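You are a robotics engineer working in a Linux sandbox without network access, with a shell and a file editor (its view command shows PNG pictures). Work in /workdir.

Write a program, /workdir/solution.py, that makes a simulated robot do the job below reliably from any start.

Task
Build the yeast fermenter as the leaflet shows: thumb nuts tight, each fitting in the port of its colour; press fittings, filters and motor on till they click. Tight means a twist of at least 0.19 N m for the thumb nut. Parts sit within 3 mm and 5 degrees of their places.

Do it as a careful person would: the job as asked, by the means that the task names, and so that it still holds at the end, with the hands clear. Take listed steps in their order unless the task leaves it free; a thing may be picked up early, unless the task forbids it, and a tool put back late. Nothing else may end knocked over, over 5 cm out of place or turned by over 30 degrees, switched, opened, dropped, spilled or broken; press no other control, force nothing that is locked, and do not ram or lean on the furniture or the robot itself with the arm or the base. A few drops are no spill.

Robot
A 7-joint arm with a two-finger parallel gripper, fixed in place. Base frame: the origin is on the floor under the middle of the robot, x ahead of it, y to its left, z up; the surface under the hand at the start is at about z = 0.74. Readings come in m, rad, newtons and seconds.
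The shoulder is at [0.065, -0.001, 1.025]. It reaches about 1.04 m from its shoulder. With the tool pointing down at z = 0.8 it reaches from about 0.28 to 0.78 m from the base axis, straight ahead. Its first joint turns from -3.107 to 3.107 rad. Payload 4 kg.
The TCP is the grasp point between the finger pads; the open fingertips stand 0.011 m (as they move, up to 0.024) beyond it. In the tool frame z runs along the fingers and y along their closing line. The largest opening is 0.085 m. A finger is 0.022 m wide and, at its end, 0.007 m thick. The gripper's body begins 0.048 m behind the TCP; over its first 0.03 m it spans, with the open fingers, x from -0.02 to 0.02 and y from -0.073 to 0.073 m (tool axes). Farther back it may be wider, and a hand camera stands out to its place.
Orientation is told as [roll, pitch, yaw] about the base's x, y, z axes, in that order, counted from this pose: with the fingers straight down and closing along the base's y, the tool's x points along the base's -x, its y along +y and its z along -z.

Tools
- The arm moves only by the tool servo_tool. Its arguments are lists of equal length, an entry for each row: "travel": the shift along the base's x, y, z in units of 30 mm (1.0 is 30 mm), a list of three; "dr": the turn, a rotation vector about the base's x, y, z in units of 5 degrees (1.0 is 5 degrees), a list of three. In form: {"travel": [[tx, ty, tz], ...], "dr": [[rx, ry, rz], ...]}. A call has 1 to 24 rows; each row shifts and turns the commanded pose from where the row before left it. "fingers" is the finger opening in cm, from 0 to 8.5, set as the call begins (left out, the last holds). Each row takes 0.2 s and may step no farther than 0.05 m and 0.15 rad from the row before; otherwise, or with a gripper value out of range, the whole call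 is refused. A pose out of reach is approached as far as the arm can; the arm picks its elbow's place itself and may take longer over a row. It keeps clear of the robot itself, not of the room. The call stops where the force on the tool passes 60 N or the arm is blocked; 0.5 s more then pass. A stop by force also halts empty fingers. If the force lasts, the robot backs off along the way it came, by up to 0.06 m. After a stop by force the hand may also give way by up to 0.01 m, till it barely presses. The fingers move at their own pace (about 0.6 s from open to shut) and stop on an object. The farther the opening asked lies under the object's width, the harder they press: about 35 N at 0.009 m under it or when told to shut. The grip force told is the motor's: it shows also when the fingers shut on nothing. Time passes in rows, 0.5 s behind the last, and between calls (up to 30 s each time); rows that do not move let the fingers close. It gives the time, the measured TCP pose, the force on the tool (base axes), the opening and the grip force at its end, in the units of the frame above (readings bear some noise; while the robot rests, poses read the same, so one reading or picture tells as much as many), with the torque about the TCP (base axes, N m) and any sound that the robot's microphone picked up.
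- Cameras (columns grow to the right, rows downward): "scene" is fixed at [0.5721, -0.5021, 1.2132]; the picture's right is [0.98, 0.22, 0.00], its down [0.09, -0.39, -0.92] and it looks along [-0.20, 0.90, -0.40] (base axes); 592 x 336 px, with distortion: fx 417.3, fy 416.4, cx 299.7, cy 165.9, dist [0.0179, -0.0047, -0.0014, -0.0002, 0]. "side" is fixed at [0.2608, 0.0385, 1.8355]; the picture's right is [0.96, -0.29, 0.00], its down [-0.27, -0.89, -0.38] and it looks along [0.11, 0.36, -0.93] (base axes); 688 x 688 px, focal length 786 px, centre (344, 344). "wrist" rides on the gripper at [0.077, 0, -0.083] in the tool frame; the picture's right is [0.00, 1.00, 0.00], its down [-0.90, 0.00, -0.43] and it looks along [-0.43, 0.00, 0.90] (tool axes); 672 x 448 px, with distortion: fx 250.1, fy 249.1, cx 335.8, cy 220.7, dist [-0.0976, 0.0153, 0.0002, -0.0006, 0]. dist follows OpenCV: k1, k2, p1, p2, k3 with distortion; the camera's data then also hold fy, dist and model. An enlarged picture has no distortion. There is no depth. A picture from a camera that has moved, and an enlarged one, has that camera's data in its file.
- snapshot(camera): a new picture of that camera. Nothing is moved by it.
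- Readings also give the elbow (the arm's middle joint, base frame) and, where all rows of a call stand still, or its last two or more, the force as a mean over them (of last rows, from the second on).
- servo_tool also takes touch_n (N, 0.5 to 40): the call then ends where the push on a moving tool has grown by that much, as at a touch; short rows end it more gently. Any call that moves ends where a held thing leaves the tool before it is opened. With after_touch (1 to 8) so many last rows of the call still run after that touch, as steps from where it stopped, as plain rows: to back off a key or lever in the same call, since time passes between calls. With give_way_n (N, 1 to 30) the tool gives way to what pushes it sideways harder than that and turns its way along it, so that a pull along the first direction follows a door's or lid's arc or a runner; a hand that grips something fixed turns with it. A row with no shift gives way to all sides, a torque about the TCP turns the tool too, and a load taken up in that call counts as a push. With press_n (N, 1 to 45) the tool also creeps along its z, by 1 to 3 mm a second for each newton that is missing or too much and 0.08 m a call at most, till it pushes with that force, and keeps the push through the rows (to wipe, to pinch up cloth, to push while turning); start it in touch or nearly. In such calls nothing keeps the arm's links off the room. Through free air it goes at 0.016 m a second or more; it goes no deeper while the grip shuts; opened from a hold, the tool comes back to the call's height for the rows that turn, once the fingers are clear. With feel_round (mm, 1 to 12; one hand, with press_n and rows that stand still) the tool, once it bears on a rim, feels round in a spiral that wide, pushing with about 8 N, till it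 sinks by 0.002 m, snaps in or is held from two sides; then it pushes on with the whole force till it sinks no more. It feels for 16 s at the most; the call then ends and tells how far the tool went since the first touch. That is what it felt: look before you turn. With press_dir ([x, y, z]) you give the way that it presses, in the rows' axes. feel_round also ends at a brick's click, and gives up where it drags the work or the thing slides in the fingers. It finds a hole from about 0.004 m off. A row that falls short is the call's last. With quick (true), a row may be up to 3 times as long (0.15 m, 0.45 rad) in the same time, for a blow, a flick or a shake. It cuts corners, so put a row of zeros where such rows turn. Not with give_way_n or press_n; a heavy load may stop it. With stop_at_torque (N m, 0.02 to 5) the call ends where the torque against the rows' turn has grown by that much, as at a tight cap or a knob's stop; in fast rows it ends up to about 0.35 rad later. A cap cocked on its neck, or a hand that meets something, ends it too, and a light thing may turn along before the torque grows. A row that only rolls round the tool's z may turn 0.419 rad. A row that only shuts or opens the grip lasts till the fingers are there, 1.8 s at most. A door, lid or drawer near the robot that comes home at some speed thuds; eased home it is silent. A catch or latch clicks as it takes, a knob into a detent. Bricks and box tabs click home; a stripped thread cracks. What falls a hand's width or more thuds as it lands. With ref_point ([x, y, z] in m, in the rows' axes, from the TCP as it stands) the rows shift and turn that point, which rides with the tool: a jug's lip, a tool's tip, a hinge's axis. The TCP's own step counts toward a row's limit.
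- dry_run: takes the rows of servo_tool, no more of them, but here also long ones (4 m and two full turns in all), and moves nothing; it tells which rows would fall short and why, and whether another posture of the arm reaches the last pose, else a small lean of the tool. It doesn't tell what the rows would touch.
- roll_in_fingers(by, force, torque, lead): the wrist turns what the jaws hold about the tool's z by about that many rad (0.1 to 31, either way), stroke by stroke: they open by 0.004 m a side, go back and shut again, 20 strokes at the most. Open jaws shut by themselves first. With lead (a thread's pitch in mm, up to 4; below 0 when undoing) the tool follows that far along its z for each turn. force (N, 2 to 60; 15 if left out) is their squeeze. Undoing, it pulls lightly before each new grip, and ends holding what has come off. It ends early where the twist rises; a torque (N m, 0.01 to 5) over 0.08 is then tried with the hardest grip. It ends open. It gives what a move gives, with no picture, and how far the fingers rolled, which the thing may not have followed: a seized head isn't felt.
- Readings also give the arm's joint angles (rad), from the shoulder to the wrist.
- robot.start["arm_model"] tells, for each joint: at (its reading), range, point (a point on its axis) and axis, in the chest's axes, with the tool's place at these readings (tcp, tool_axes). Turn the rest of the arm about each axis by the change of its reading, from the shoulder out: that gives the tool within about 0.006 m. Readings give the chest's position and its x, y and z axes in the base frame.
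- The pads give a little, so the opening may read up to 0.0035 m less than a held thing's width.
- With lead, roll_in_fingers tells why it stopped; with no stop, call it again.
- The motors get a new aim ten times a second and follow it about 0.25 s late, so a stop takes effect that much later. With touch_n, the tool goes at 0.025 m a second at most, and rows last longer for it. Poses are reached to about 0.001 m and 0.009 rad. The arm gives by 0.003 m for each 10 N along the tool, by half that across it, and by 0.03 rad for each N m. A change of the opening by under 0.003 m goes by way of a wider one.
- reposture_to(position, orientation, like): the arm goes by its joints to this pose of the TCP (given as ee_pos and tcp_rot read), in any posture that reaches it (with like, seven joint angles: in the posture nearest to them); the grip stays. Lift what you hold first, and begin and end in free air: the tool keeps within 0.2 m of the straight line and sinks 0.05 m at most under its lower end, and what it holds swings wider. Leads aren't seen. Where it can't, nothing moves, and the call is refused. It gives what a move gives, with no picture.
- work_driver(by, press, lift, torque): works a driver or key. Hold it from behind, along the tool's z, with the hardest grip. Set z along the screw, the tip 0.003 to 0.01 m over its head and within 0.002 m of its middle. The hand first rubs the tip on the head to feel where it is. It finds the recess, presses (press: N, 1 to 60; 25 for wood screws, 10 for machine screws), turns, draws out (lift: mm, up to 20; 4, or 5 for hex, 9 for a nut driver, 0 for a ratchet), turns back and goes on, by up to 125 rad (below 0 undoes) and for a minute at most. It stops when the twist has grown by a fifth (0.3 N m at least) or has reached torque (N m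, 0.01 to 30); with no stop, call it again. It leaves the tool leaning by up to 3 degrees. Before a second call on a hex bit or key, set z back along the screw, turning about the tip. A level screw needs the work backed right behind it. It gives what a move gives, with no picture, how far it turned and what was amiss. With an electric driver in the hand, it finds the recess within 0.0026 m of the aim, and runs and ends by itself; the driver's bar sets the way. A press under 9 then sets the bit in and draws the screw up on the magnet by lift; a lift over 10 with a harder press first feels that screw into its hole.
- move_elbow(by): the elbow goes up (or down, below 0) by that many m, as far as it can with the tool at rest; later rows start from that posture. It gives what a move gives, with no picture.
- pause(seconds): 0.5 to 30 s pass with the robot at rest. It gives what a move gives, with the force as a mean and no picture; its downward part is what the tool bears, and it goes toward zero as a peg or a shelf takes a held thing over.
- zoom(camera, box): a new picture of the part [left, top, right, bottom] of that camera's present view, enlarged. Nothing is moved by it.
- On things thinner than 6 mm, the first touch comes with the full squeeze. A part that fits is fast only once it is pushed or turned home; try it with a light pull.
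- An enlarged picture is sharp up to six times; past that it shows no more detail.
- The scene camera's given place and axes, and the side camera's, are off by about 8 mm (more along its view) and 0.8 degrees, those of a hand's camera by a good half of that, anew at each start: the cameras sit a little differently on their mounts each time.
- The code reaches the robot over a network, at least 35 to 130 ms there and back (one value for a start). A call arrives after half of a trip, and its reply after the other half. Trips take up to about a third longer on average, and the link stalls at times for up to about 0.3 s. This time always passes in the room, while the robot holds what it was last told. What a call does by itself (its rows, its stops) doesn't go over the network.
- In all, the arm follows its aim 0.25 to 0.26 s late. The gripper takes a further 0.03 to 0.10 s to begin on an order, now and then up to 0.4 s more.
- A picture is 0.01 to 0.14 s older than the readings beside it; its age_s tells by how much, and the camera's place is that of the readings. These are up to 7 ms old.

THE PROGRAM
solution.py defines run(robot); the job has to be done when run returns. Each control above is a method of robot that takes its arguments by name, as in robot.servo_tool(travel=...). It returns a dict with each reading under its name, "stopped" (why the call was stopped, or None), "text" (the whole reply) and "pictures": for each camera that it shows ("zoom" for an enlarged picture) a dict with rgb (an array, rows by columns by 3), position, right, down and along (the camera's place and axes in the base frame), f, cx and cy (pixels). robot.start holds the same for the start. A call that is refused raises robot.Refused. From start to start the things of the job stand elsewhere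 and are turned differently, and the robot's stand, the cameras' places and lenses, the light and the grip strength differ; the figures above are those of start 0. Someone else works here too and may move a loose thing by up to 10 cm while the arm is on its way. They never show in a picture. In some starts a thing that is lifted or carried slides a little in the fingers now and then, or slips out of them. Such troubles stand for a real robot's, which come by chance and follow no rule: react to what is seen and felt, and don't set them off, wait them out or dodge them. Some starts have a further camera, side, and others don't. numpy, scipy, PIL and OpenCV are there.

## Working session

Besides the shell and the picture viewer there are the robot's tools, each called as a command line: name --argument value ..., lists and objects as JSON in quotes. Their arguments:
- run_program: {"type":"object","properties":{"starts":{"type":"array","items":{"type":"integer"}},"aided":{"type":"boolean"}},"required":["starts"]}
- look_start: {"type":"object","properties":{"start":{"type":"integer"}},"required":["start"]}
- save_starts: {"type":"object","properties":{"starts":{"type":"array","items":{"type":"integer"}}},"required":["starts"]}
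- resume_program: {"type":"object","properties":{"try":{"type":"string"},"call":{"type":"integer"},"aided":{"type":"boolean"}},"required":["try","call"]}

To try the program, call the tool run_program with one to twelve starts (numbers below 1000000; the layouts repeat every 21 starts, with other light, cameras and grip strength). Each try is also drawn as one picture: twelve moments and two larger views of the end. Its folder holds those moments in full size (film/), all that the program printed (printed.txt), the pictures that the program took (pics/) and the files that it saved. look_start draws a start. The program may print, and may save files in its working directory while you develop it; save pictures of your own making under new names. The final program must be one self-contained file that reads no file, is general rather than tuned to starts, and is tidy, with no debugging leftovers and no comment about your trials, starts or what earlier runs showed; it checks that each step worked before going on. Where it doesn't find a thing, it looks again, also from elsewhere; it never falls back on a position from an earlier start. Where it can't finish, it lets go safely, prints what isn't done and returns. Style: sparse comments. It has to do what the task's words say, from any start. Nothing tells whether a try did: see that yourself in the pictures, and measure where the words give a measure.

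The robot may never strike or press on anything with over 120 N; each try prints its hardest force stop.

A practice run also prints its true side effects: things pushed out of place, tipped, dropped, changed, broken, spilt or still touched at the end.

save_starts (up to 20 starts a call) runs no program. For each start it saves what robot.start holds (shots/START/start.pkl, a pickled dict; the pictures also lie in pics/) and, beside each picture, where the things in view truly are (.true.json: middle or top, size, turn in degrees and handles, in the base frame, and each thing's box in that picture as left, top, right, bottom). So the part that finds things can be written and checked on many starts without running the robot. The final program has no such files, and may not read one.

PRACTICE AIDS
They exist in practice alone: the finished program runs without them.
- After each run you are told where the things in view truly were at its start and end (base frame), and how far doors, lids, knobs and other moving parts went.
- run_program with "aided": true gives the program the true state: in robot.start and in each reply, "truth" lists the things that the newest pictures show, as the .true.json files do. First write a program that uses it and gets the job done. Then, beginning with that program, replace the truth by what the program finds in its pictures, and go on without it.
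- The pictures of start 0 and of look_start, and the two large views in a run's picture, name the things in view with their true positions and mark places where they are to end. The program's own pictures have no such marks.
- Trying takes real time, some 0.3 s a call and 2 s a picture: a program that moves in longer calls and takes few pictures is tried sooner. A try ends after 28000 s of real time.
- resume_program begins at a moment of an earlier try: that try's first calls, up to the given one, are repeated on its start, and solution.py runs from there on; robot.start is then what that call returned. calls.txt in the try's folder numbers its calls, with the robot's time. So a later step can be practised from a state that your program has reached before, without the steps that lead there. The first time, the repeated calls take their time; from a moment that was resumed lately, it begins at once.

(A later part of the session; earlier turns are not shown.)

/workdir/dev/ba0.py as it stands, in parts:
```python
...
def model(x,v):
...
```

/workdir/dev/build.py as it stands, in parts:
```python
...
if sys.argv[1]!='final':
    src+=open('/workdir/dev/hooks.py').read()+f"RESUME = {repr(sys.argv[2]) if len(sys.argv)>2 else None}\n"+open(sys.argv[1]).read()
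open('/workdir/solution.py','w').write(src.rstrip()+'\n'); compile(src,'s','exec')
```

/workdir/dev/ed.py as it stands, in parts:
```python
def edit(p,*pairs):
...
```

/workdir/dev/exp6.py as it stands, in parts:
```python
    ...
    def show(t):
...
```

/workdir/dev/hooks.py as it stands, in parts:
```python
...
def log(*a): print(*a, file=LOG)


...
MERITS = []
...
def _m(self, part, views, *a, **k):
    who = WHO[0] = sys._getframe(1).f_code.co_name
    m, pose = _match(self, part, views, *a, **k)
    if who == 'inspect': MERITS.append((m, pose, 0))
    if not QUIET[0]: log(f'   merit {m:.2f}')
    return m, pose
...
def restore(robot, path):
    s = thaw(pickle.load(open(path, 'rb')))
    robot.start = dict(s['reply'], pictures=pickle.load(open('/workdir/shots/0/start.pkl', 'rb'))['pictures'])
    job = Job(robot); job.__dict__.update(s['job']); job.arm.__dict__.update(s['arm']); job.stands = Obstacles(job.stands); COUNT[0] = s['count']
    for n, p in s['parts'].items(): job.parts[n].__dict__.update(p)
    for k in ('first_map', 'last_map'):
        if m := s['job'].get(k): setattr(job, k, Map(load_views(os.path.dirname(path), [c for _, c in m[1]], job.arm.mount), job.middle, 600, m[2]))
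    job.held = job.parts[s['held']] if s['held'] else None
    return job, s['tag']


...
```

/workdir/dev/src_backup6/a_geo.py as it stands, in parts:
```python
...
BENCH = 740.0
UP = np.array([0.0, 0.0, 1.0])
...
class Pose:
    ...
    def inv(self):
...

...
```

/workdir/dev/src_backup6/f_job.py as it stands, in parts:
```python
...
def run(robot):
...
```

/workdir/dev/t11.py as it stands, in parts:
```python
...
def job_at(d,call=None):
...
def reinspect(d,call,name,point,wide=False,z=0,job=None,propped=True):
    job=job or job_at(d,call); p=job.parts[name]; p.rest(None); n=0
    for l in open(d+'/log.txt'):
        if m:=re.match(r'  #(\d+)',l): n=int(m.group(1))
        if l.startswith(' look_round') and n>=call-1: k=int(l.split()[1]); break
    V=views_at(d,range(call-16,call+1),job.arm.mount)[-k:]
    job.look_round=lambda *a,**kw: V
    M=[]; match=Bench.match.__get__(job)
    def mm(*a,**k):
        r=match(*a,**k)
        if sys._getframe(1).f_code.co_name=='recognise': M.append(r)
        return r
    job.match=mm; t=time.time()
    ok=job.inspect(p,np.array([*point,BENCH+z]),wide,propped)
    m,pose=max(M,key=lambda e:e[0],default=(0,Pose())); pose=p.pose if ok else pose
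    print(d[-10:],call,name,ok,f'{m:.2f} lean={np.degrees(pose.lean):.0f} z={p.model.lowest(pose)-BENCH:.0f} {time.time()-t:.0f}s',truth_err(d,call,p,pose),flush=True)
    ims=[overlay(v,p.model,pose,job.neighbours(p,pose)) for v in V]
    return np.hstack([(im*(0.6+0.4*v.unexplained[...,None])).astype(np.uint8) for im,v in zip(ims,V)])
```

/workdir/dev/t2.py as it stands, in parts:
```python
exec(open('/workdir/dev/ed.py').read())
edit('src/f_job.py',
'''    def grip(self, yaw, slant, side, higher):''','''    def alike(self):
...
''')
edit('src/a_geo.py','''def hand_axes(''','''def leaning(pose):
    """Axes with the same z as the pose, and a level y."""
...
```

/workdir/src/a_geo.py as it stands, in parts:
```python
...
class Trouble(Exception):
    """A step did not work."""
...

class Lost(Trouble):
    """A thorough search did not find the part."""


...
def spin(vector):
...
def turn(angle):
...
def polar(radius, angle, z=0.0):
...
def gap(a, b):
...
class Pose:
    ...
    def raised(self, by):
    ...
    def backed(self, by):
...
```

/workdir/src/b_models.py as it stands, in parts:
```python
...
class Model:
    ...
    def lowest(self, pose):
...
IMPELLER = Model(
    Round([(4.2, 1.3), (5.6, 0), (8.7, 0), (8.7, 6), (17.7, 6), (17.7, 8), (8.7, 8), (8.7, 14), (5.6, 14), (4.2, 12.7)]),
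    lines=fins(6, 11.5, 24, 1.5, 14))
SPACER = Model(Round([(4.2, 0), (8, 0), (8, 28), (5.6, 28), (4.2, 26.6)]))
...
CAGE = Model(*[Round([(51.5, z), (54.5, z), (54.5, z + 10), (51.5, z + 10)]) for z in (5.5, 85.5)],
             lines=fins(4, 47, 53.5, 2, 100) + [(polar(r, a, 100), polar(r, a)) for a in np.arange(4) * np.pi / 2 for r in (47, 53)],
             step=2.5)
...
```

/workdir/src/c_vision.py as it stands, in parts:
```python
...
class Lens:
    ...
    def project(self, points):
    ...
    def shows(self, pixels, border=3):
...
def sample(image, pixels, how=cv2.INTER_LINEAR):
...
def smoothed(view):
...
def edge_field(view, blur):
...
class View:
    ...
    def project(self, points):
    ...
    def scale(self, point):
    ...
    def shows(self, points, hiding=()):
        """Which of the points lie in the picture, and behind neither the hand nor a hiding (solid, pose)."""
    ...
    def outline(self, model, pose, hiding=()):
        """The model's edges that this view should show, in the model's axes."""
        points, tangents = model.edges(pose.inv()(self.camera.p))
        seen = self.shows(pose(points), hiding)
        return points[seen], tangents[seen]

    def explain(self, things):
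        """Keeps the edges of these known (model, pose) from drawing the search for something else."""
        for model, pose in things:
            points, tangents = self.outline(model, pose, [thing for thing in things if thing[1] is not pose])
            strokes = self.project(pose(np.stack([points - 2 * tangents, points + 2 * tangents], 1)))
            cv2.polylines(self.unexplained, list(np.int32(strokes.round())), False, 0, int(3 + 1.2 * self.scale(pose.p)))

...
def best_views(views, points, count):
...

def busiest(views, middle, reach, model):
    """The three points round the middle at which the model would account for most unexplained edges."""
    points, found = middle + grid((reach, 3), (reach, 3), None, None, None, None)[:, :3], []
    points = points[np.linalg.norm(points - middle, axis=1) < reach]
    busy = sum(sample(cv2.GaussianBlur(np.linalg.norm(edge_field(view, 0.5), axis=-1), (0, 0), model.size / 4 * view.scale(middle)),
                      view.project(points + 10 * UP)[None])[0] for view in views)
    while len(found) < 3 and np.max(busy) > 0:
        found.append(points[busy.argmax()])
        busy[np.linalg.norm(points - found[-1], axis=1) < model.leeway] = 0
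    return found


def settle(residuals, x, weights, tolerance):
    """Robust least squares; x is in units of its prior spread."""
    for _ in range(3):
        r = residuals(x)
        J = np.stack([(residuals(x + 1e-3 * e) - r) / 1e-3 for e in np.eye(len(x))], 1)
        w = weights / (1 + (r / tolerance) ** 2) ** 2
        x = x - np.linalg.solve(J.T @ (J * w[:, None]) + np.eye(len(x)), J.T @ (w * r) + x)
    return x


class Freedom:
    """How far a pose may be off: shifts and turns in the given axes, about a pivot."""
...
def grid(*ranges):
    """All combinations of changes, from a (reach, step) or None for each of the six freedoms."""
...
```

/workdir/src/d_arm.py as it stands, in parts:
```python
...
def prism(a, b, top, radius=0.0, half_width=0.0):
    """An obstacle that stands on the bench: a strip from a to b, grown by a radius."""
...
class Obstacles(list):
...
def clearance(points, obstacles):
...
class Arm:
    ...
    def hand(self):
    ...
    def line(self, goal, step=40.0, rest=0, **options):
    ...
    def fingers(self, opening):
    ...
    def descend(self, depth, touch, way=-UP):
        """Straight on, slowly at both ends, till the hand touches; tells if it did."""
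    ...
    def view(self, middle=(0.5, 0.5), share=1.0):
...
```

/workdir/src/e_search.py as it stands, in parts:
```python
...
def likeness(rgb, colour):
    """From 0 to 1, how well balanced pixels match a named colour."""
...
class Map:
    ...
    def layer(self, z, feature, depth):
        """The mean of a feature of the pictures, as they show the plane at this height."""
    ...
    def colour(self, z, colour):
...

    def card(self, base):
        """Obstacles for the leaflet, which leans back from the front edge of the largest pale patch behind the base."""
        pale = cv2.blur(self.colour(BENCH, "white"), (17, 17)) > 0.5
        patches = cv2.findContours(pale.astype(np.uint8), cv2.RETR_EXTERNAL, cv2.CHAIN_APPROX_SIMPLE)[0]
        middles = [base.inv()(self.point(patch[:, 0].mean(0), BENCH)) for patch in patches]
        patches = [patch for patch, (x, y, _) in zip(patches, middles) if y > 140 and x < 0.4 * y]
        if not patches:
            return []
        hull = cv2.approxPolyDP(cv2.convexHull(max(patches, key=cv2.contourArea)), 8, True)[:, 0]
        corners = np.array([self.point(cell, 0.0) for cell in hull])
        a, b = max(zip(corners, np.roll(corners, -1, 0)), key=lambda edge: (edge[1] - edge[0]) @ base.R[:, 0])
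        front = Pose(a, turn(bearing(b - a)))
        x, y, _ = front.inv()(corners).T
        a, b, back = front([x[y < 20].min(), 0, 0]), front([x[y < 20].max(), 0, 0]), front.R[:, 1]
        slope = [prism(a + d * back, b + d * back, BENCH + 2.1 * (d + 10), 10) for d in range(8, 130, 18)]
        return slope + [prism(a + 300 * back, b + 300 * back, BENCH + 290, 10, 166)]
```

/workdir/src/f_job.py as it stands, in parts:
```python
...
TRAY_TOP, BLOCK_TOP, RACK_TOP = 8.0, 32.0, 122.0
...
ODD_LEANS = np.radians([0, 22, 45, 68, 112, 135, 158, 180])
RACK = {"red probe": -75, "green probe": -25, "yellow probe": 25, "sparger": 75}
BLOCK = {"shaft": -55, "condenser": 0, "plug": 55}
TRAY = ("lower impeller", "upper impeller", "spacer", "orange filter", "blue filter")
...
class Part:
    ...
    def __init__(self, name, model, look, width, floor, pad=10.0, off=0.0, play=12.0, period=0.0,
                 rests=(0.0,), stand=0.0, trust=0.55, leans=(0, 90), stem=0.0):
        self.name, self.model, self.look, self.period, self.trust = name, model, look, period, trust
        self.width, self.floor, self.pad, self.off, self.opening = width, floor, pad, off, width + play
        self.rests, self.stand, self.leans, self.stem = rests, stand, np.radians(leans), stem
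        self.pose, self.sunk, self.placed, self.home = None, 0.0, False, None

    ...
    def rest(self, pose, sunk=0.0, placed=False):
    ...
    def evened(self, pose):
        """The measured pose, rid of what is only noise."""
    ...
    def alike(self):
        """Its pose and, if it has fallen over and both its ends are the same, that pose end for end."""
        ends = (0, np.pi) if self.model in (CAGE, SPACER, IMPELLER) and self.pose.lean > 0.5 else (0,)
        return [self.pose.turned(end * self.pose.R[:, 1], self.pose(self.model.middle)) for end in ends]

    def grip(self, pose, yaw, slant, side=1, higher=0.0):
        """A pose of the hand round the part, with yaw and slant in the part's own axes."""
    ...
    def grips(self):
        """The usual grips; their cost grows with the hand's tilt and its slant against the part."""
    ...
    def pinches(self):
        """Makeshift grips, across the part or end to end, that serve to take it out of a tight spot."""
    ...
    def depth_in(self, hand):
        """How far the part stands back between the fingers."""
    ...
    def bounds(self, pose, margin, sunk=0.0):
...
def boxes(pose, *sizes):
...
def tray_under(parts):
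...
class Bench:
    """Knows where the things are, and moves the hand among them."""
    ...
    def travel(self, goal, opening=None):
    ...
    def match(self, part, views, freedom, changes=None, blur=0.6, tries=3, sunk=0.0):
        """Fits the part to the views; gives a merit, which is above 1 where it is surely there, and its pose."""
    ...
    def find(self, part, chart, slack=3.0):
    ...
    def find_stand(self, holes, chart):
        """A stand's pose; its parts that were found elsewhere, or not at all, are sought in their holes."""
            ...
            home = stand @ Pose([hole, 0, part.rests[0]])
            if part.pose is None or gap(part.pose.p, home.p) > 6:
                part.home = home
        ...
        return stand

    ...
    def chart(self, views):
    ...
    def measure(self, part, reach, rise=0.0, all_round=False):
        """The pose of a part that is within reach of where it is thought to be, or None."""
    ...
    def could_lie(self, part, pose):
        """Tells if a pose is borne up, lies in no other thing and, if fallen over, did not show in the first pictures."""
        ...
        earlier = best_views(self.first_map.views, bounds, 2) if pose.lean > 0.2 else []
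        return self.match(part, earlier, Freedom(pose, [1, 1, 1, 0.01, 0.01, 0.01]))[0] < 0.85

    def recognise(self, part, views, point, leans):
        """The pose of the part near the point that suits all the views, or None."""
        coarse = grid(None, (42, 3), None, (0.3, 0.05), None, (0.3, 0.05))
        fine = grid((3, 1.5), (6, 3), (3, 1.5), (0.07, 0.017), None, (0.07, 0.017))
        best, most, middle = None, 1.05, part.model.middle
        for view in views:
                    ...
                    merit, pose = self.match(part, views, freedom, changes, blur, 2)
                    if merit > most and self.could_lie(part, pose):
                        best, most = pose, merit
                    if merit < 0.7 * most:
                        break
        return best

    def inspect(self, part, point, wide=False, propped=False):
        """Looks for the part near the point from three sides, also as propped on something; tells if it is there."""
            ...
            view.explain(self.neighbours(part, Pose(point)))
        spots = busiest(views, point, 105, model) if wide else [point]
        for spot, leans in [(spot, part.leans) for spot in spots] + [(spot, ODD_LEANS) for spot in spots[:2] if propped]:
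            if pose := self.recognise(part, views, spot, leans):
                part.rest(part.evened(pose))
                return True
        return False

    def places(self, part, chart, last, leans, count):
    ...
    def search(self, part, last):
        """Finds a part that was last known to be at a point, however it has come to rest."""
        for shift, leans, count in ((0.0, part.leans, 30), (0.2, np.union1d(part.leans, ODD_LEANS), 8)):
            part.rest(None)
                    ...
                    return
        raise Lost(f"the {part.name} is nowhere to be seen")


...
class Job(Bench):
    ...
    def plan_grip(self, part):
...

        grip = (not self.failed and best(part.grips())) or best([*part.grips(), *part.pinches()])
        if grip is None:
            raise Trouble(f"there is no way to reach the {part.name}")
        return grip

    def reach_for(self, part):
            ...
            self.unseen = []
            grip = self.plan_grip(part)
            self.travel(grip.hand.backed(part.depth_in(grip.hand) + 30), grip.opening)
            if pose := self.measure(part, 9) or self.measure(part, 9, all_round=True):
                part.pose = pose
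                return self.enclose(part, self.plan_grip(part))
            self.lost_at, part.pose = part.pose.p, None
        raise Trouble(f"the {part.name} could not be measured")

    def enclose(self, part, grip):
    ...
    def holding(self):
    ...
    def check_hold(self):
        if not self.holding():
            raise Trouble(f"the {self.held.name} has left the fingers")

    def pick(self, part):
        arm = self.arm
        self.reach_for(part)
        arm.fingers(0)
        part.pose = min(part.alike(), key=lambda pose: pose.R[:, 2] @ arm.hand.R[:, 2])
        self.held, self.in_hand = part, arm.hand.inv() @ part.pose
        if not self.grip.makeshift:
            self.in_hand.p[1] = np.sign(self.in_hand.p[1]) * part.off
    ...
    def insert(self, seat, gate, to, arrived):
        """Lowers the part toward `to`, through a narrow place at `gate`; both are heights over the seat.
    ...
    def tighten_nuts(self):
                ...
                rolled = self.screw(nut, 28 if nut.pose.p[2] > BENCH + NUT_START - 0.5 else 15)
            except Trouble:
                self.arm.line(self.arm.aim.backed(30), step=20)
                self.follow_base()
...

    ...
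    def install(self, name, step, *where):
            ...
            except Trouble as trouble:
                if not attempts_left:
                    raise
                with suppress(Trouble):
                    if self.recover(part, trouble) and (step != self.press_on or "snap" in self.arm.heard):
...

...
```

```bash
cd /workdir; cat > dev/t12.py <<'EOF'
exec(open('/workdir/dev/t11.py').read())
def inspections(pat='/workdir/runs/02[234]_start*'):
    for d in sorted(glob.glob(pat)):
        for l in open(d+'/log.txt'):
            if m:=re.match(r' inspect (.+?) @(\d+) \[(.*?)\] (\w+) merit=([\d.]+)/\S+ \[(.*?)\] lean=(\S+) az=(\S+) ?(err=\[(.*?)\])?',l):
                f=lambda s:np.array(s.split(),float)
                yield dict(d=d,name=m[1],call=int(m[2]),pt=f(m[3]),ok=m[4]=='True',merit=float(m[5]),pose=Pose(f(m[6]),turn(np.radians(float(m[8])))@spin([0,np.radians(float(m[7])),0])),err=m[10] and np.linalg.norm(f(m[10])))
EOF
cat > /tmp/a.py <<'EOF'
exec(open('/workdir/dev/t12.py').read())
last=None; T=[];F=[]
for e in inspections():
    if e['pose'].lean<0.2 or e['merit']<0.9: continue
    try: job=job_at(e['d'],e['call'])
    except Exception as x: continue
    p=job.parts[e['name']]; p.rest(None); pose=e['pose']
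    V=best_views(job.first_map.views,p.bounds(pose,0),2)
    m=job.match(p,V,Freedom(pose,[1,1,1,.01,.01,.01]))[0]
    good=e['ok'] and (e['err'] is None or e['err']<9 or e['name'].split()[-1] in('plug','filter','motor'))
    (T if good else F).append(f"{e['name'][-6:]}{e['d'][-3:]}:{e['merit']:.2f}/{m:.2f}{'' if job.could_lie(p,pose) else 'X'}")
print('true',*T); print('false',*F)
EOF
python3 /tmp/a.py
```

```text
Traceback (most recent call last):
  File "/tmp/a.py", line 9, in <module>
    m=job.match(p,V,Freedom(pose,[1,1,1,.01,.01,.01]))[0]
      ~~~~~~~~~^^^^^^^^^^^^^^^^^^^^^^^^^^^^^^^^^^^^^^^
  File "<string>", line 1260, in match
  File "<string>", line 486, in fit
  File "<string>", line 486, in <genexpr>
  File "<string>", line 457, in refine
  File "<string>", line 353, in outline
  File "<string>", line 343, in shows
  File "<string>", line 596, in holds
  File "<string>", line 586, in beside
ValueError: cannot reshape array of size 108 into shape (7)
```

```bash
cd /workdir; sed -i 's/for e in inspections():/for e in inspections("\/workdir\/runs\/02[34]_start*"):/' /tmp/a.py; python3 /tmp/a.py
```

```text
true  probe104:1.25/0.08  probe112:1.41/0.05  probe113:1.30/0.15  probe113:1.54/0.06 motor113:1.57/0.17 spacer114:1.62/0.51 nut 1114:1.34/0.03 shaft115:1.15/0.07 shaft115:1.13/0.10 shaft115:1.39/0.00 shaft115:1.13/0.01 gasket115:2.13/0.15 filter116:1.24/0.17 filter116:1.09/0.03  probe118:1.40/0.08 filter118:1.06/0.06 motor118:1.60/0.07 nut 3119:1.77/0.03  probe120:1.54/0.10 filter120:1.20/0.02 motor120:1.51/0.15 spacer121:1.39/0.01  probe122:1.45/0.06 denser122:1.09/0.18 denser122:1.15/0.13 parger122:1.24/0.09 peller123:1.30/0.22
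false peller112:0.91/0.53X peller112:1.09/0.65X spacer114:1.15/0.80X spacer114:0.94/1.10X peller115:0.97/0.55X peller115:1.01/0.00X cage115:0.97/0.32 cage115:0.94/0.45X shaft117:0.98/0.90X shaft117:0.92/0.92X shaft117:0.94/0.94X shaft117:1.30/0.31 shaft117:0.97/0.92X shaft117:0.94/0.99X shaft117:0.90/0.86X shaft117:0.94/0.91X shaft117:1.03/0.53 shaft117:0.98/0.58X nut 1117:0.98/0.23X nut 1117:1.48/0.44X nut 1117:1.05/0.00X nut 1117:0.95/0.19X nut 1117:0.95/0.20 shaft121:1.19/0.84X shaft121:0.99/0.00X shaft121:0.98/0.61X shaft121:1.18/0.81X shaft121:1.19/0.84X spacer121:1.20/0.46X shaft123:1.18/0.62X shaft123:1.04/1.23X shaft123:1.11/1.28X shaft123:0.98/0.29X
```

View /tmp/r2.png

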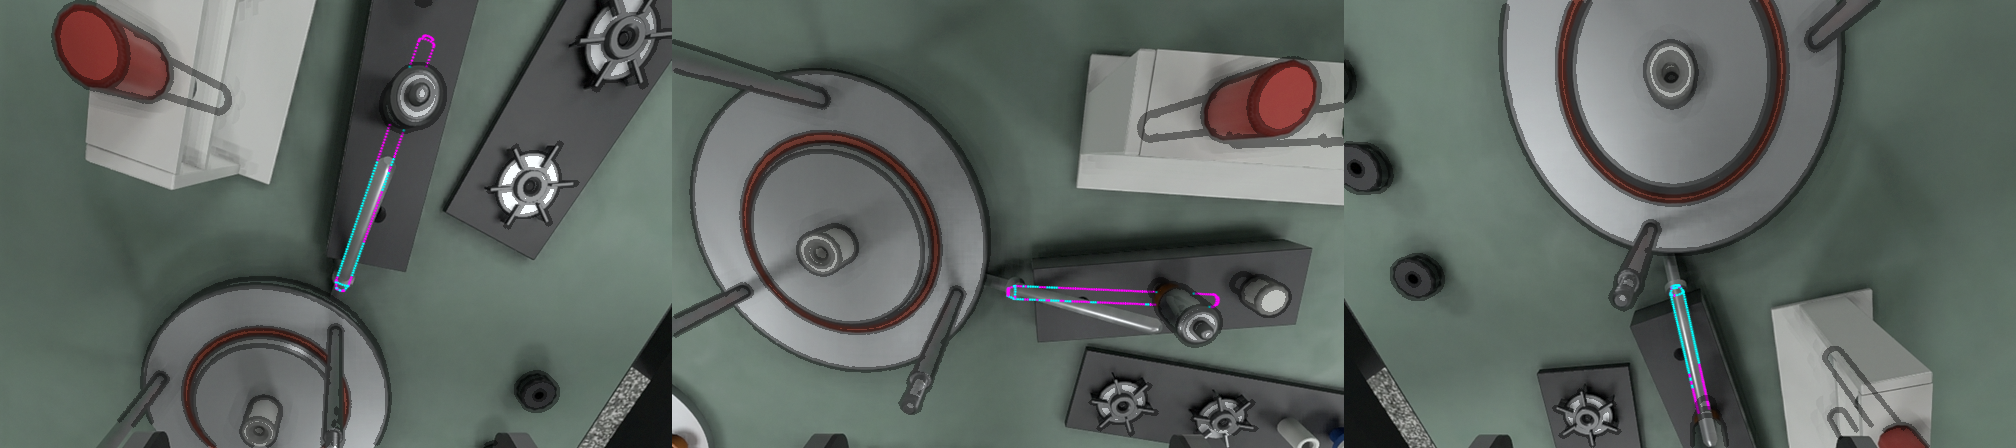

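```bash
cd /workdir; cat > /tmp/e4.py <<'EOF'
import sys; sys.path.insert(0,'/workdir/dev')
from ed import edit
edit('src/f_job.py',
'''        """The pose of the part near the point that suits all the views, or None."""''','''        """The (merit, pose) of the part near the point that best suits all the views."""''',
'None, 1.05, part.model.middle','None, 0.0, part.model.middle',
'''                    if merit > most and self.could_lie(part, pose):
                        best, most = pose, merit
                    if merit < 0.7 * most:
                        break
        return best
''','''                    if merit > max(most, 0.7) and self.could_lie(part, pose):
                        best, most = pose, merit
                    if merit < 0.7 * max(most, 0.9):
                        break
        return most, best
''',
'''        spots = busiest(views, point, 105, model) if wide else [point]
        for spot, leans in [(spot, part.leans) for spot in spots] + [(spot, ODD_LEANS) for spot in spots[:2] if propped]:
            if pose := self.recognise(part, views, spot, leans):
                part.rest(part.evened(pose))
                return True
        return False
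''','''        spots, merit, pose = self.busiest(part, views, point) if wide else [point], 0.0, None
        for spot, leans in [(spot, part.leans) for spot in spots] + [(spot, ODD_LEANS) for spot in spots[:2] if propped]:
            merit, pose = max((merit, pose), self.recognise(part, views, spot, leans), key=lambda found: found[0])
            if merit > 1.5 or (merit > 1.05 and model.lowest(pose) < BENCH + 3):
                break
        if merit > 1.05:
            part.rest(part.evened(pose))
        elif wide and pose:
            return self.inspect(part, np.array([*pose(model.middle)[:2], max(model.lowest(pose), BENCH)]), propped=propped)
        return merit > 1.05
''','[0] < 0.85','[0] < 0.6',
'''    def recognise(self''','''    def busiest(self, part, views, middle):
        """The three points round the middle where most unexplained edges, and most of the part's colour, show."""
        def density(view, image):
            blurred = cv2.GaussianBlur(image, (0, 0), part.model.size / 4 * view.scale(middle))
            return sample(blurred, view.project(points + 10 * UP)[None])[0]

        points, found = middle + grid((105, 3), (105, 3), None, None, None, None)[:, :3], []
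        points = points[np.linalg.norm(points - middle, axis=1) < 105]
        busy = sum(density(view, np.linalg.norm(edge_field(view, 0.5), axis=-1)) for view in views)
        if part.look.face:
            busy *= 0.3 + sum(density(view, likeness(smoothed(view) * self.gains, part.look.face[0])) for view in views)
        while len(found) < 3:
            found.append(points[busy.argmax()])
            busy[np.linalg.norm(points - found[-1], axis=1) < part.model.leeway] = -1
        return found

    def recognise(self''')
s=open('/workdir/src/c_vision.py').read()
i=s.index('def busiest'); j=s.index('def settle(')
open('/workdir/src/c_vision.py','w').write(s[:i]+s[j:])
edit('src/c_vision.py','''        seen = self.shows(pose(points), hiding)
''','''        seen = self.shows(pose(points), hiding) & (sample(self.unexplained, self.project(pose(points))[None])[0] > 0)
''','''"""Keeps the edges of these known (model, pose) from drawing the search for something else."""''','''"""Lets the edges of these known (model, pose) count for nothing when something else is fitted."""''')
edit('dev/t11.py',"    job.look_round=lambda *a,**kw: V\n","    job.look_round=lambda *a,**kw: V\n    job.inspect=lambda p,pt,**k: print('   closer',pt.round())\n","job.inspect(p,np.array([*point,BENCH+z])","Bench.inspect(job,p,np.array([*point,BENCH+z])")
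EOF
python3 /tmp/e4.py
cat > /tmp/a.py <<'EOF'
exec(open('/workdir/dev/t11.py').read())
R='/workdir/runs/024_start'
b=Bench.busiest
def bz(*a):
    r=b(*a); print('   spots',[x[:2].round() for x in r]); return r
Bench.busiest=bz
C=[('112',135,'lower impeller',(278,-462)),('117',605,'nut 1',(500,110),1,153),('117',148,'shaft',(478,6),1),('112',120,'lower impeller',(325,-382),1,25),('112',159,'lower impeller',(243,-407),1),('115',522,'upper impeller',(382,467),1,25)]
k=int(sys.argv[1])
for i,c in enumerate(C):
    if i%2==k: cv2.imwrite(f'/tmp/r{i}.png',reinspect(R+c[0],*c[1:]))
EOF
(python3 /tmp/a.py 0 >/tmp/o0 & python3 /tmp/a.py 1 >/tmp/o1; wait; cat /tmp/o0 /tmp/o1)
```

```text
4_start112 135 lower impeller True 1.09 lean=48 z=6 86s ('impeller', array([-0.,  1.,  0.]), 131)
   spots [array([484., -36.]), array([505., -87.]), array([439., -69.])]
4_start117 148 shaft True 1.51 lean=44 z=0 148s ('stirrer ', array([ 0., -1., -1.]), 43)
   spots [array([ 273., -440.]), array([ 261., -413.]), array([ 318., -386.])]
   closer [ 259. -455.  746.]
4_start112 159 lower impeller None 0.95 lean=48 z=6 197s ('impeller', array([-0.,  1., -0.]), 131)
   spots [array([500.,  20.]), array([470., 113.]), array([524.,  23.])]
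4_start117 605 nut 1 True 1.73 lean=52 z=154 40s ('thumb nu', array([ 0., -0.,  0.]), 51)
   spots [array([ 274., -439.]), array([ 346., -394.]), array([ 340., -364.])]
4_start112 120 lower impeller True 1.06 lean=51 z=15 172s ('impeller', array([ 6., 22.,  9.]), 131)
   spots [array([406., 473.]), array([394., 401.]), array([373., 488.])]
   closer [398. 401. 760.]
4_start115 522 upper impeller None 0.95 lean=91 z=20 215s ('impeller', array([-0.,  1.,  1.]), 90)
```

```bash
cd /workdir; tail -qn1 runs/023_start10[0-3]/printed.txt | cut -c1-60; cat > /tmp/a.py <<'EOF'
exec(open('/workdir/dev/t11.py').read())
import cProfile,pstats
cProfile.run("reinspect('/workdir/runs/024_start112',135,'lower impeller',(278,-462))",'/tmp/p')
pstats.Stats('/tmp/p').sort_stats('cumtime').print_stats(22)
EOF
python3 /tmp/a.py | cut -c1-130 | tail -27
```

```text
END 3183s cpu 64 ['#188 the fingers do not get round the nut
END 3393s cpu 76 ['#103 the arm stopped on its way: stopped 
END 3253s cpu 76 []
END 3284s cpu 71 ['#115 the arm stopped on its way: stopped 
   List reduced from 437 to 22 due to restriction <22>

   ncalls  tottime  percall  cumtime  percall filename:lineno(function)
        1    0.000    0.000   48.869   48.869 {built-in method builtins.exec}
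        1    0.000    0.000   48.869   48.869 <string>:1(<module>)
        1    0.016    0.016   48.869   48.869 <string>:23(reinspect)
        1    0.000    0.000   48.084   48.084 <string>:1448(inspect)
        2    0.001    0.001   47.929   23.964 <string>:1431(recognise)
      974    5.204    0.005   34.900    0.036 <string>:418(scores)
        6    0.065    0.011   34.544    5.757 <string>:1266(identify)
      104    0.001    0.000   20.635    0.198 <string>:32(mm)
      104    0.003    0.000   20.634    0.198 <string>:1244(match)
     2691    1.995    0.001   18.626    0.007 <string>:368(agreement)
      104    0.022    0.000   17.147    0.165 <string>:465(fit)
     1455    0.140    0.000   16.548    0.011 <string>:350(outline)
24860/3832    0.018    0.000   11.105    0.003 {built-in method builtins.max}
     1831    2.323    0.001    9.356    0.005 <string>:338(shows)
      237    0.001    0.000    9.142    0.039 <string>:474(<genexpr>)
      133    0.032    0.000    9.140    0.069 <string>:442(refine)
     1455    1.378    0.001    9.029    0.006 <string>:192(edges)
     7063    0.075    0.000    8.548    0.001 <string>:297(sample)
     7063    6.981    0.001    6.981    0.001 {remap}
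     4414    2.827    0.001    6.667    0.002 <string>:187(holds)
    32756    4.402    0.000    6.201    0.000 <string>:277(project)
       72    0.014    0.000    4.002    0.056 <string>:1217(facing)
```

```bash
cd /workdir; grep -h "^TROUBLE" runs/02[34]_start*/log.txt | sed -E 's/the (lower|upper|yellow|green|red|orange|blue|head) /the /; s/(shaft|impeller|spacer|glass|cage|gasket|plate|nut [123]|probe|plug|condenser|sparger|filter|motor)/X/; s/row [0-9]+/row N/' | cut -c1-110 | sort | uniq -c | sort -rn; grep -B2 "could not be lifted" runs/02[34]_start*/log.txt | cut -c1-330 | head -20
```

```text
     54 TROUBLE dev time limit
     40 TROUBLE the arm stopped on its way: None
     34 TROUBLE the X cannot be set in its place with this grip
     25 TROUBLE there is no way to reach the X
     14 TROUBLE the X is not in its place
     12 TROUBLE the fingers missed the X
      8 TROUBLE the arm stopped on its way: stopped in row N: the held thing left the tool; the commanded pose is now 
      5 TROUBLE reposture_to was refused: it found no way there; nothing moved
      3 TROUBLE the fingers do not get round the X
      3 TROUBLE the arm stopped on its way: stopped in row N: the force on the tool passed its limit at 60 N (the read
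      3 TROUBLE the X is nowhere to be seen
      3 TROUBLE the X does not go down
      2 TROUBLE the X is not in the fingers as it should be
      2 TROUBLE the X has left the fingers
      1 TROUBLE the arm stopped on its way: stopped in row N: the force on the tool passed its limit at 92 N (the read
      1 TROUBLE the arm stopped on its way: stopped in row N: the force on the tool passed its limit at 70 N (the read
      1 TROUBLE the arm stopped on its way: stopped in row N: the arm was blocked (hand on something outside); the com
```

```bash
cd /workdir; for k in "fingers missed" "is not in its place" "passed its limit" "do not get round" "does not go down"; do echo "== $k"; grep -c "^TROUBLE.*$k" runs/02[34]_start*/log.txt | grep -v ":0" | sed 's/runs.//; s/.log.txt//' | tr '\n' ' '; echo; done; grep -n "^TROUBLE\|^DROP\|^ pick\|^ set_down\|^ inspect" runs/024_start114/log.txt | cut -c1-140 | sed -n 1,30p;  grep -B4 "^TROUBLE the fingers do not get" runs/023_start100/log.txt | cut -c1-260
```

```text
== fingers missed
024_start115:1 024_start119:1 024_start123:10 
== is not in its place
024_start113:1 024_start115:10 024_start122:1 024_start123:2 
== passed its limit
024_start115:1 024_start123:4 
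== do not get round
023_start100:1 024_start122:2 
== does not go down
024_start113:1 024_start115:2 
91: pick shaft slant=0 tilt=0
115: pick lower impeller slant=0 tilt=0
140: pick spacer slant=0 tilt=0
143:DROP spacer 17/25 [463.72 -23.71 172.6 ] to base 91
147:TROUBLE the arm stopped on its way: None
210: inspect spacer @126 [714. 410.] False merit=1.15/0.00 [739.1  411.08 781.56] lean=108 az=-173 err=[353.9  584.36  22.23] ttilt=90
223: inspect spacer @134 [718. 345.] False merit=0.94/0.00 [741.91 341.51 774.71] lean=107 az=175 err=[356.54 517.62  15.7 ] ttilt=90
252: inspect spacer @144 [ 371. -175.] True merit=1.62/0.00 [ 380.34 -164.21  754.52] lean=90 az=-130 err=[-0.6   0.02 -0.5 ] ttilt=90
265: pick spacer slant=42 tilt=48
292: pick upper impeller slant=0 tilt=0
316: pick glass slant=0 tilt=0
344: pick cage slant=0 tilt=0
347:DROP cage 5/28 [507.55 370.19  15.46] to base 310
351:TROUBLE the arm stopped on its way: None
381: inspect cage @242 [512. 360.] True merit=1.43/0.00 [511.46 360.06 740.  ] lean=0 az=0 err=[-0.54  0.06  0.  ] ttilt=0
393: pick cage slant=0 tilt=0
420: pick gasket slant=0 tilt=0
423:DROP gasket 10/29 [425.15 247.71  41.84] to base 202
427:TROUBLE the arm stopped on its way: None
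452: inspect gasket @301 [425. 251.] True merit=2.90/0.00 [423.72 250.61 750.14] lean=9 az=-22 err=[-0.41  0.25  0.07] ttilt=9
462: pick gasket slant=0 tilt=9
485: pick head plate slant=0 tilt=0
488:DROP head plate 4/22 [409.91 222.93  57.2 ] to base 186
492:TROUBLE the arm stopped on its way: None
518: inspect head plate @359 [411. 224.] True merit=1.55/0.00 [410.83 223.2  740.  ] lean=0 az=-0 err=[-0.93  0.39  0.6 ] ttilt=0
528: pick head plate slant=0 tilt=0
531:TROUBLE the arm stopped on its way: stopped in row 10: the held thing left the tool; the commanded pose is now the measured one
561: inspect head plate @403 [411. 224.] False merit=0.61/0.00 [419.22 226.39 742.44] lean=16 az=-166 err=[3.27 0.42 5.51] ttilt=0
634: inspect head plate @411 [500.  60.] False merit=0.44/0.00 [499.18  61.59 860.78] lean=18 az=1 err=[  72.95 -156.55  123.17] ttilt=0
645: inspect head plate @417 [500.  60.] False merit=0.48/0.00 [528.4   59.48 760.28] lean=15 az=58 err=[  96.7  -159.79   21.12] ttilt=0
  #186 t=348/637 servo10  p=[538.2, 235.5, 1119.9] F=[0.3, 0.2, -1.5] T=[-0.05, 0.04, -0.02] w=41.3/0 j3,7=0.4,-0.8  
  #187 t=351/640 repos0  p=[490.8, 211.9, 1139.9] F=[0.5, -0.3, 0.4] T=[0.0, -0.02, 0.01] w=41.3/0 j3,7=0.0,0.0  
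 unwind None
  #188 t=355/647 servo16 {'fingers': 4.15} p=[540.9, 237.8, 804.3] F=[-7.67, -3.05, 32.21] T=[0.7, 0.95, 0.2] w=41.3/0 j3,7=0.2,-0.8  
TROUBLE the fingers do not get round the nut 1
```

```bash
cd /workdir; cat > /tmp/e5.py <<'EOF'
import sys; sys.path.insert(0,'/workdir/dev')
from ed import edit
edit('src/a_geo.py','''class Lost(Trouble):
    """A thorough search did not find the part."""''','''class Hopeless(Trouble):
    """Trying again would not help."""''')
edit('src/f_job.py','raise Lost(','raise Hopeless(',
'''        self.pose, self.sunk, self.placed, self.home = None''','''        self.reversible = model in (CAGE, SPACER, IMPELLER)
        self.odd_leans = ODD_LEANS[ODD_LEANS < np.pi / 2] if self.reversible else ODD_LEANS
        self.pose, self.sunk, self.placed, self.home = None''',
'if self.model in (CAGE, SPACER, IMPELLER) and self.pose.lean','if self.reversible and self.pose.lean',
'[(spot, ODD_LEANS) for','[(spot, part.odd_leans) for','np.union1d(part.leans, ODD_LEANS)','np.union1d(part.leans, part.odd_leans)',
'''        if merit > 1.05:
            part.rest(part.evened(pose))
        elif wide and pose:
            return self.inspect(part, np.array([*pose(model.middle)[:2], max(model.lowest(pose), BENCH)]), propped=propped)
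''','''        if wide and 0.75 < merit < 1.4:
            return self.inspect(part, np.array([*pose(model.middle)[:2], max(model.lowest(pose), BENCH)]), propped=propped)
        if merit > 1.05:
            part.rest(part.evened(pose))
''',
'''        grip = (not self.failed and best(part.grips())) or best([*part.grips(), *part.pinches()])
        if grip is None:
            raise Trouble(f"there is no way to reach the {part.name}")
        return grip
''','''        return (not self.failed and best(part.grips())) or best([*part.grips(), *part.pinches()])
''',
'''            grip = self.plan_grip(part)
            self.travel(grip.hand.backed(part.depth_in(grip.hand) + 30), grip.opening)
            if pose := self.measure(part, 9) or self.measure(part, 9, all_round=True):
                part.pose = pose
                return self.enclose(part, self.plan_grip(part))
            self.lost_at, part.pose = part.pose.p, None
        raise Trouble(f"the {part.name} could not be measured")
''','''            self.lost_at = part.pose.p
            if grip := self.plan_grip(part):
                self.travel(grip.hand.backed(part.depth_in(grip.hand) + 30), grip.opening)
                part.pose = self.measure(part, 9) or self.measure(part, 9, all_round=True)
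                if grip := part.pose and self.plan_grip(part):
                    return self.enclose(part, grip)
            part.pose = None
        raise Hopeless(f"there is no way to get at the {part.name}")
''',
'''        if not self.holding():
            self.held = None
            self.failed.append(arm.aim.R)
            arm.fingers(self.grip.opening)
            raise Trouble(f"the fingers missed the {part.name}")
        if arm.line(arm.aim.raised(part.sunk + 15), step=20):
            raise Trouble(f"the {part.name} could not be lifted")
        self.check_hold()
        self.failed = []
''','''        if self.holding():
            stopped = arm.line(arm.aim.raised(part.sunk + 15), step=20)
            self.check_hold()
            if not stopped and np.linalg.norm(arm.reply["ft_torque"]) < 0.42:
                self.failed = []
                return
            arm.descend(max(arm.aim.p[2] - self.grip.hand.p[2], 0.5), 3)
        self.held = None
        self.failed.append(arm.aim.R)
        arm.fingers(self.grip.opening)
        raise Trouble(f"the {part.name} does not come along")
''',
'''            except Trouble:
                self.arm.line(self.arm.aim.backed(30), step=20)''','''            except Hopeless:
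                raise
            except Trouble:
                self.arm.line(self.arm.aim.backed(30), step=20)''',
'''                if not attempts_left:
                    raise
''','''                if not attempts_left or isinstance(trouble, Hopeless):
                    raise Hopeless(str(trouble)) from None
''')
edit('dev/hooks.py',"if who == 'inspect': MERITS","if who == 'recognise': MERITS","job.middle, 600, m[2]))","job.middle, 600, m[2], job.card))")
EOF
python3 /tmp/e5.py; cat > /tmp/a.py <<'EOF'
exec(open('/workdir/dev/t12.py').read())
k=int(sys.argv[1])
for i,d in enumerate(sorted(glob.glob('/workdir/runs/02[34]_start*'))):
    if i%2!=k: continue
    old=job_at(d); job=job_at(d); t=time.time()
    for n,p in job.parts.items():
        if p not in (job.base,job.plate): p.rest(None); p.home=None
    job.stands=Obstacles(); chart=job.chart(job.first_map.views)
    for part in job.parts.values():
        if part.pose is None: job.find(part,chart)
    miss=[n for n,p in job.parts.items() if not p.pose]
    rack,block=job.find_stand(RACK,chart),job.find_stand(BLOCK,chart)
    out=[n for n,p in job.parts.items() if not p.pose or min(gap(p.pose.p,q.pose.p) for q in old.parts.values() if q.model is p.model and q.pose)>2]
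    B=boxes(rack,(222,33,RACK_TOP),(222,74,5))+boxes(block,(171,50,BLOCK_TOP))+tray_under([job.parts[n] for n in TRAY])
    dev=max(np.abs(np.array(a)-np.array(b))[[0,1,3]].max() for a,b in zip(B[:4],old.stands))
    near=min(clearance(p.bounds(p.pose,0),job.card) for p in job.parts.values() if p.pose)
    print(d[-3:],miss,out,f'{dev:.1f} card {2*job.card[0][3]:.0f} near {near:.0f} {time.time()-t:.0f}s',flush=True)
EOF
(python3 /tmp/a.py 0 >/tmp/o0 2>&1 & python3 /tmp/a.py 1 >/tmp/o1 2>&1; wait; sort /tmp/o0 /tmp/o1)
```

```text
100 [] [] 0.1 card 400 near 30 15s
101 [] [] 0.1 card 435 near 30 14s
102 [] [] 0.1 card 419 near 30 16s
103 [] [] 0.1 card 418 near 30 15s
104 [] [] 0.2 card 421 near 30 15s
105 [] [] 0.3 card 433 near 30 14s
106 [] [] 0.0 card 420 near 30 15s
107 [] [] 0.1 card 427 near 30 14s
108 [] [] 0.1 card 420 near 30 16s
109 [] ['plug'] 0.2 card 494 near 30 17s
110 [] ['plug'] 0.6 card 405 near 30 14s
111 [] [] 0.1 card 413 near 30 16s
112 [] [] 0.2 card 508 near 30 15s
113 [] [] 0.3 card 403 near 30 16s
114 [] [] 0.3 card 421 near 30 16s
115 [] [] 0.3 card 413 near 30 14s
116 ['yellow probe', 'sparger'] [] 0.7 card 412 near 30 18s
117 [] [] 0.1 card 419 near 30 14s
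118 [] [] 0.1 card 399 near 30 13s
119 ['yellow probe', 'green probe', 'red probe', 'sparger'] ['yellow probe', 'green probe', 'red probe', 'sparger'] 291.6 card 676 near 14 14s
120 [] [] 0.1 card 419 near 30 15s
121 [] ['shaft'] 450.6 card 403 near 30 15s
122 [] [] 0.1 card 424 near 30 14s
123 [] [] 0.1 card 421 near 30 15s
```

```bash
cd /workdir; grep -h "find plug" runs/023_start1{09,10}/log.txt | head; grep -h "find yellow\|find sparger" runs/024_start116/log.txt | head -4; cat > /tmp/b.py <<'EOF'
exec(open('/workdir/dev/t11.py').read())
ims=[]
for s in sys.argv[1:]:
    d=glob.glob(f'/workdir/runs/02[34]_start{s}')[0]; job=job_at(d); ch=job.first_map
    im=cv2.merge(list(ch.layer(BENCH,lambda f:f,3)))[...,::-1].clip(0,255).astype(np.uint8).copy()
    pale=cv2.blur(ch.colour(BENCH,"white"),(17,17))>0.5
    cv2.drawContours(im,cv2.findContours(np.uint8(pale),cv2.RETR_EXTERNAL,cv2.CHAIN_APPROX_SIMPLE)[0],-1,(255,255,0),2)
    for o in job.stands+job.card:
        x,y,a,hl,hw,r,top=o; c=lambda p:tuple(np.round((p-ch.corner[:2])/ch.CELL).astype(int))
        u=np.array([np.cos(a),np.sin(a)]); v=np.array([-u[1],u[0]]); m=np.array([x,y])
        cv2.polylines(im,[np.array([c(m+i*hl*u+j*hw*v) for i,j in((1,1),(1,-1),(-1,-1),(-1,1))])],True,(0,0,255),2)
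    ims.append(cv2.resize(im,(500,500)))
    b=job.base.pose.inv(); o=job.card[0]; u=polar(o[3],o[2]); m=np.array([o[0],o[1],740]); print(s,b(m-u)[:2].round(),b(m+u)[:2].round())
cv2.imwrite('/tmp/a.png',np.vstack([np.hstack(ims[:3]),np.hstack(ims[3:6])]))
EOF
python3 /tmp/b.py 119 116 109 110 112 117 100 101 102 103 104 105 106 107 108 111 113 114 115 118 120
```

```text
 find plug (True, (array([652.27, 109.84, 740.  ]), 0))
 find plug (True, (array([ 510.52, -407.72,  740.  ]), 0))
 find yellow probe (False, None)
 find sparger (False, None)
 find yellow probe (True, (array([779.84, 268.45, 762.  ]), 0))
 find sparger (True, (array([823.88, 245.38, 752.  ]), 0))
119 [-349.  236.] [319. 137.]
116 [-333.  214.] [ 78. 185.]
109 [-518.  158.] [-26. 211.]
110 [-473.  204.] [-68. 210.]
112 [-524.  215.] [-17. 186.]
117 [-432.  244.] [-13. 243.]
100 [-403.  230.] [ -4. 233.]
101 [-461.  228.] [-26. 237.]
102 [-357.  187.] [ 62. 199.]
103 [-341.  205.] [ 77. 215.]
104 [-439.  204.] [-19. 243.]
105 [-505.  200.] [-73. 207.]
106 [-421.  233.] [ -1. 241.]
107 [-390.  212.] [ 37. 225.]
108 [-431.  230.] [-12. 204.]
111 [-420.  227.] [ -7. 219.]
113 [-354.  213.] [ 49. 204.]
114 [-395.  219.] [ 25. 246.]
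115 [-357.  205.] [ 56. 224.]
118 [-437.  211.] [-38. 233.]
120 [-417.  218.] [  2. 227.]
```

View /tmp/a.png

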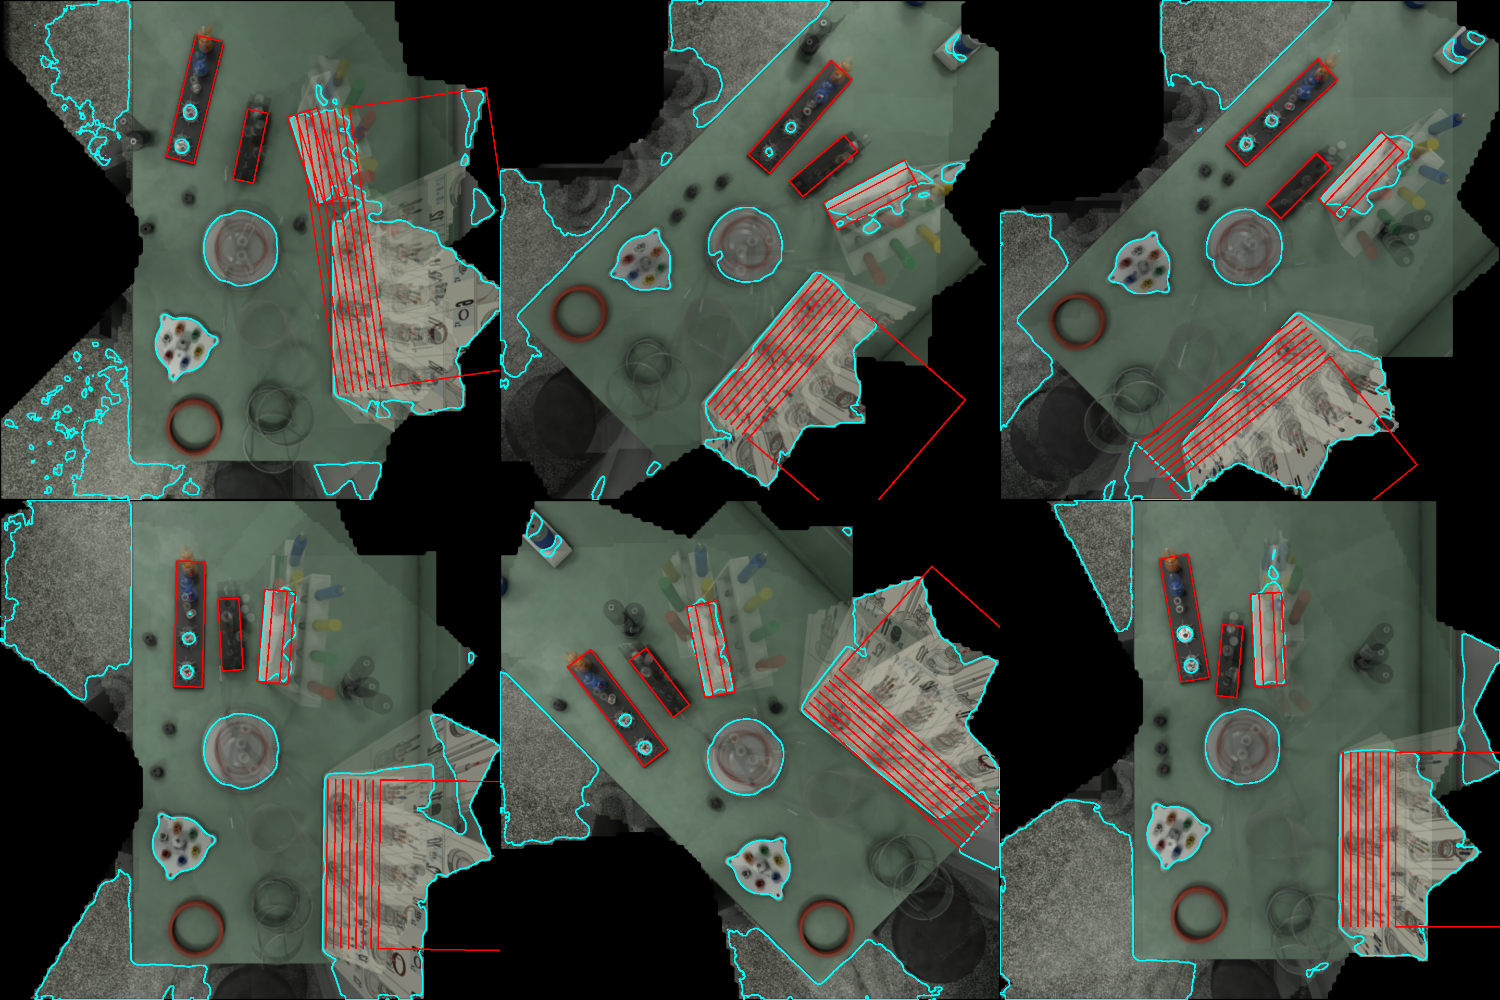

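```bash
cd /workdir; python3 - <<'EOF'
import sys; sys.path.insert(0,'/workdir/dev')
from ed import edit
s=open('/workdir/src/e_search.py').read()
i=s.index('    def card(self')
s=s[:i]+'''    def card(self, base):
        """Obstacles for the leaflet, a pale sheet that leans back behind the base, with bare bench before and beside it."""
        pale = cv2.blur(self.colour(BENCH, "white") - self.colour(BENCH, "bench"), (7, 7))
        inside = [*product(np.linspace(-204, 204, 11), (6, 30), [0])]
        outside = [*product(np.linspace(-204, 204, 14), [-6], [0]), *product((-216, 216), (6, 14, 22, 30), [0])]
        weights = np.repeat([1, -1], [len(inside), len(outside)])
        places, found = base(grid((400, 5), (110, 3), None, None, None, None)[:, :3] + [0, 240, 0]), []
        for R in (base.R @ turn(yaw) for yaw in np.arange(-0.4, 0.4, 0.02)):
            score = sample(pale, (places[:, None] + np.array(inside + outside) @ R.T - self.corner)[..., :2] / self.CELL) @ weights
            found.append((score.max(), Pose(places[score.argmax()], R)))
        front = max(found, key=lambda entry: entry[0])[1]
        strips = [(back, 2.1 * (back + 10), 0) for back in range(8, 130, 18)] + [(300, 290, 166)]
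        return [prism(front([-210, y, 0]), front([210, y, 0]), BENCH + height, 10, half_width) for y, height, half_width in strips]

'''
open('/workdir/src/e_search.py','w').write(s)
edit('src/f_job.py','gap(part.pose.p, home.p) > 6','np.linalg.norm(part.pose.p - home.p) > 6')
EOF
sed -i 's/^    pale=.*//; s/^    cv2.drawContours.*//; s/ims.append(cv2.resize(im,(500,500)))/ims.append(cv2.resize(im,(300,300)))/; s/^cv2.imwrite.*/cv2.imwrite("\/tmp\/a.png",np.vstack([np.hstack(ims[i:i+6]) for i in range(0,24,6)]))/' /tmp/b.py; time python3 /tmp/b.py $(seq 100 123) | tr '\n' ' '
```

```text
100 [-415.  230.] [  5. 230.] 101 [ 31. 163.] [450. 129.] 102 [-355.  181.] [ 65. 189.] 103 [-345.  196.] [ 75. 204.] 104 [-435.  200.] [-17. 242.] 105 [-485.  194.] [-65. 194.] 106 [-420.  223.] [ -0. 231.] 107 [-355.  202.] [ 64. 228.] 108 [-434.  228.] [-15. 202.] 109 [-439.  237.] [-20. 211.] 110 [-480.  199.] [-60. 207.] 111 [-420.  223.] [  0. 207.] 112 [-433.  231.] [-16. 181.] 113 [-355.  203.] [ 65. 203.] 114 [-395.  211.] [ 24. 237.] 115 [-365.  199.] [ 54. 225.] 116 [-344.  204.] [ 75. 178.] 117 [-435.  239.] [-15. 239.] 118 [-455.  204.] [-35. 220.] 119 [-350.  227.] [ 70. 227.] 120 [-415.  208.] [  5. 216.] 121 [-415.  226.] [  5. 234.] 122 [ 31. 163.] [450. 129.] 123 [-355.  181.] [ 65. 189.] 
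real	0m54.149s
user	1m18.414s
sys	0m8.256s
```

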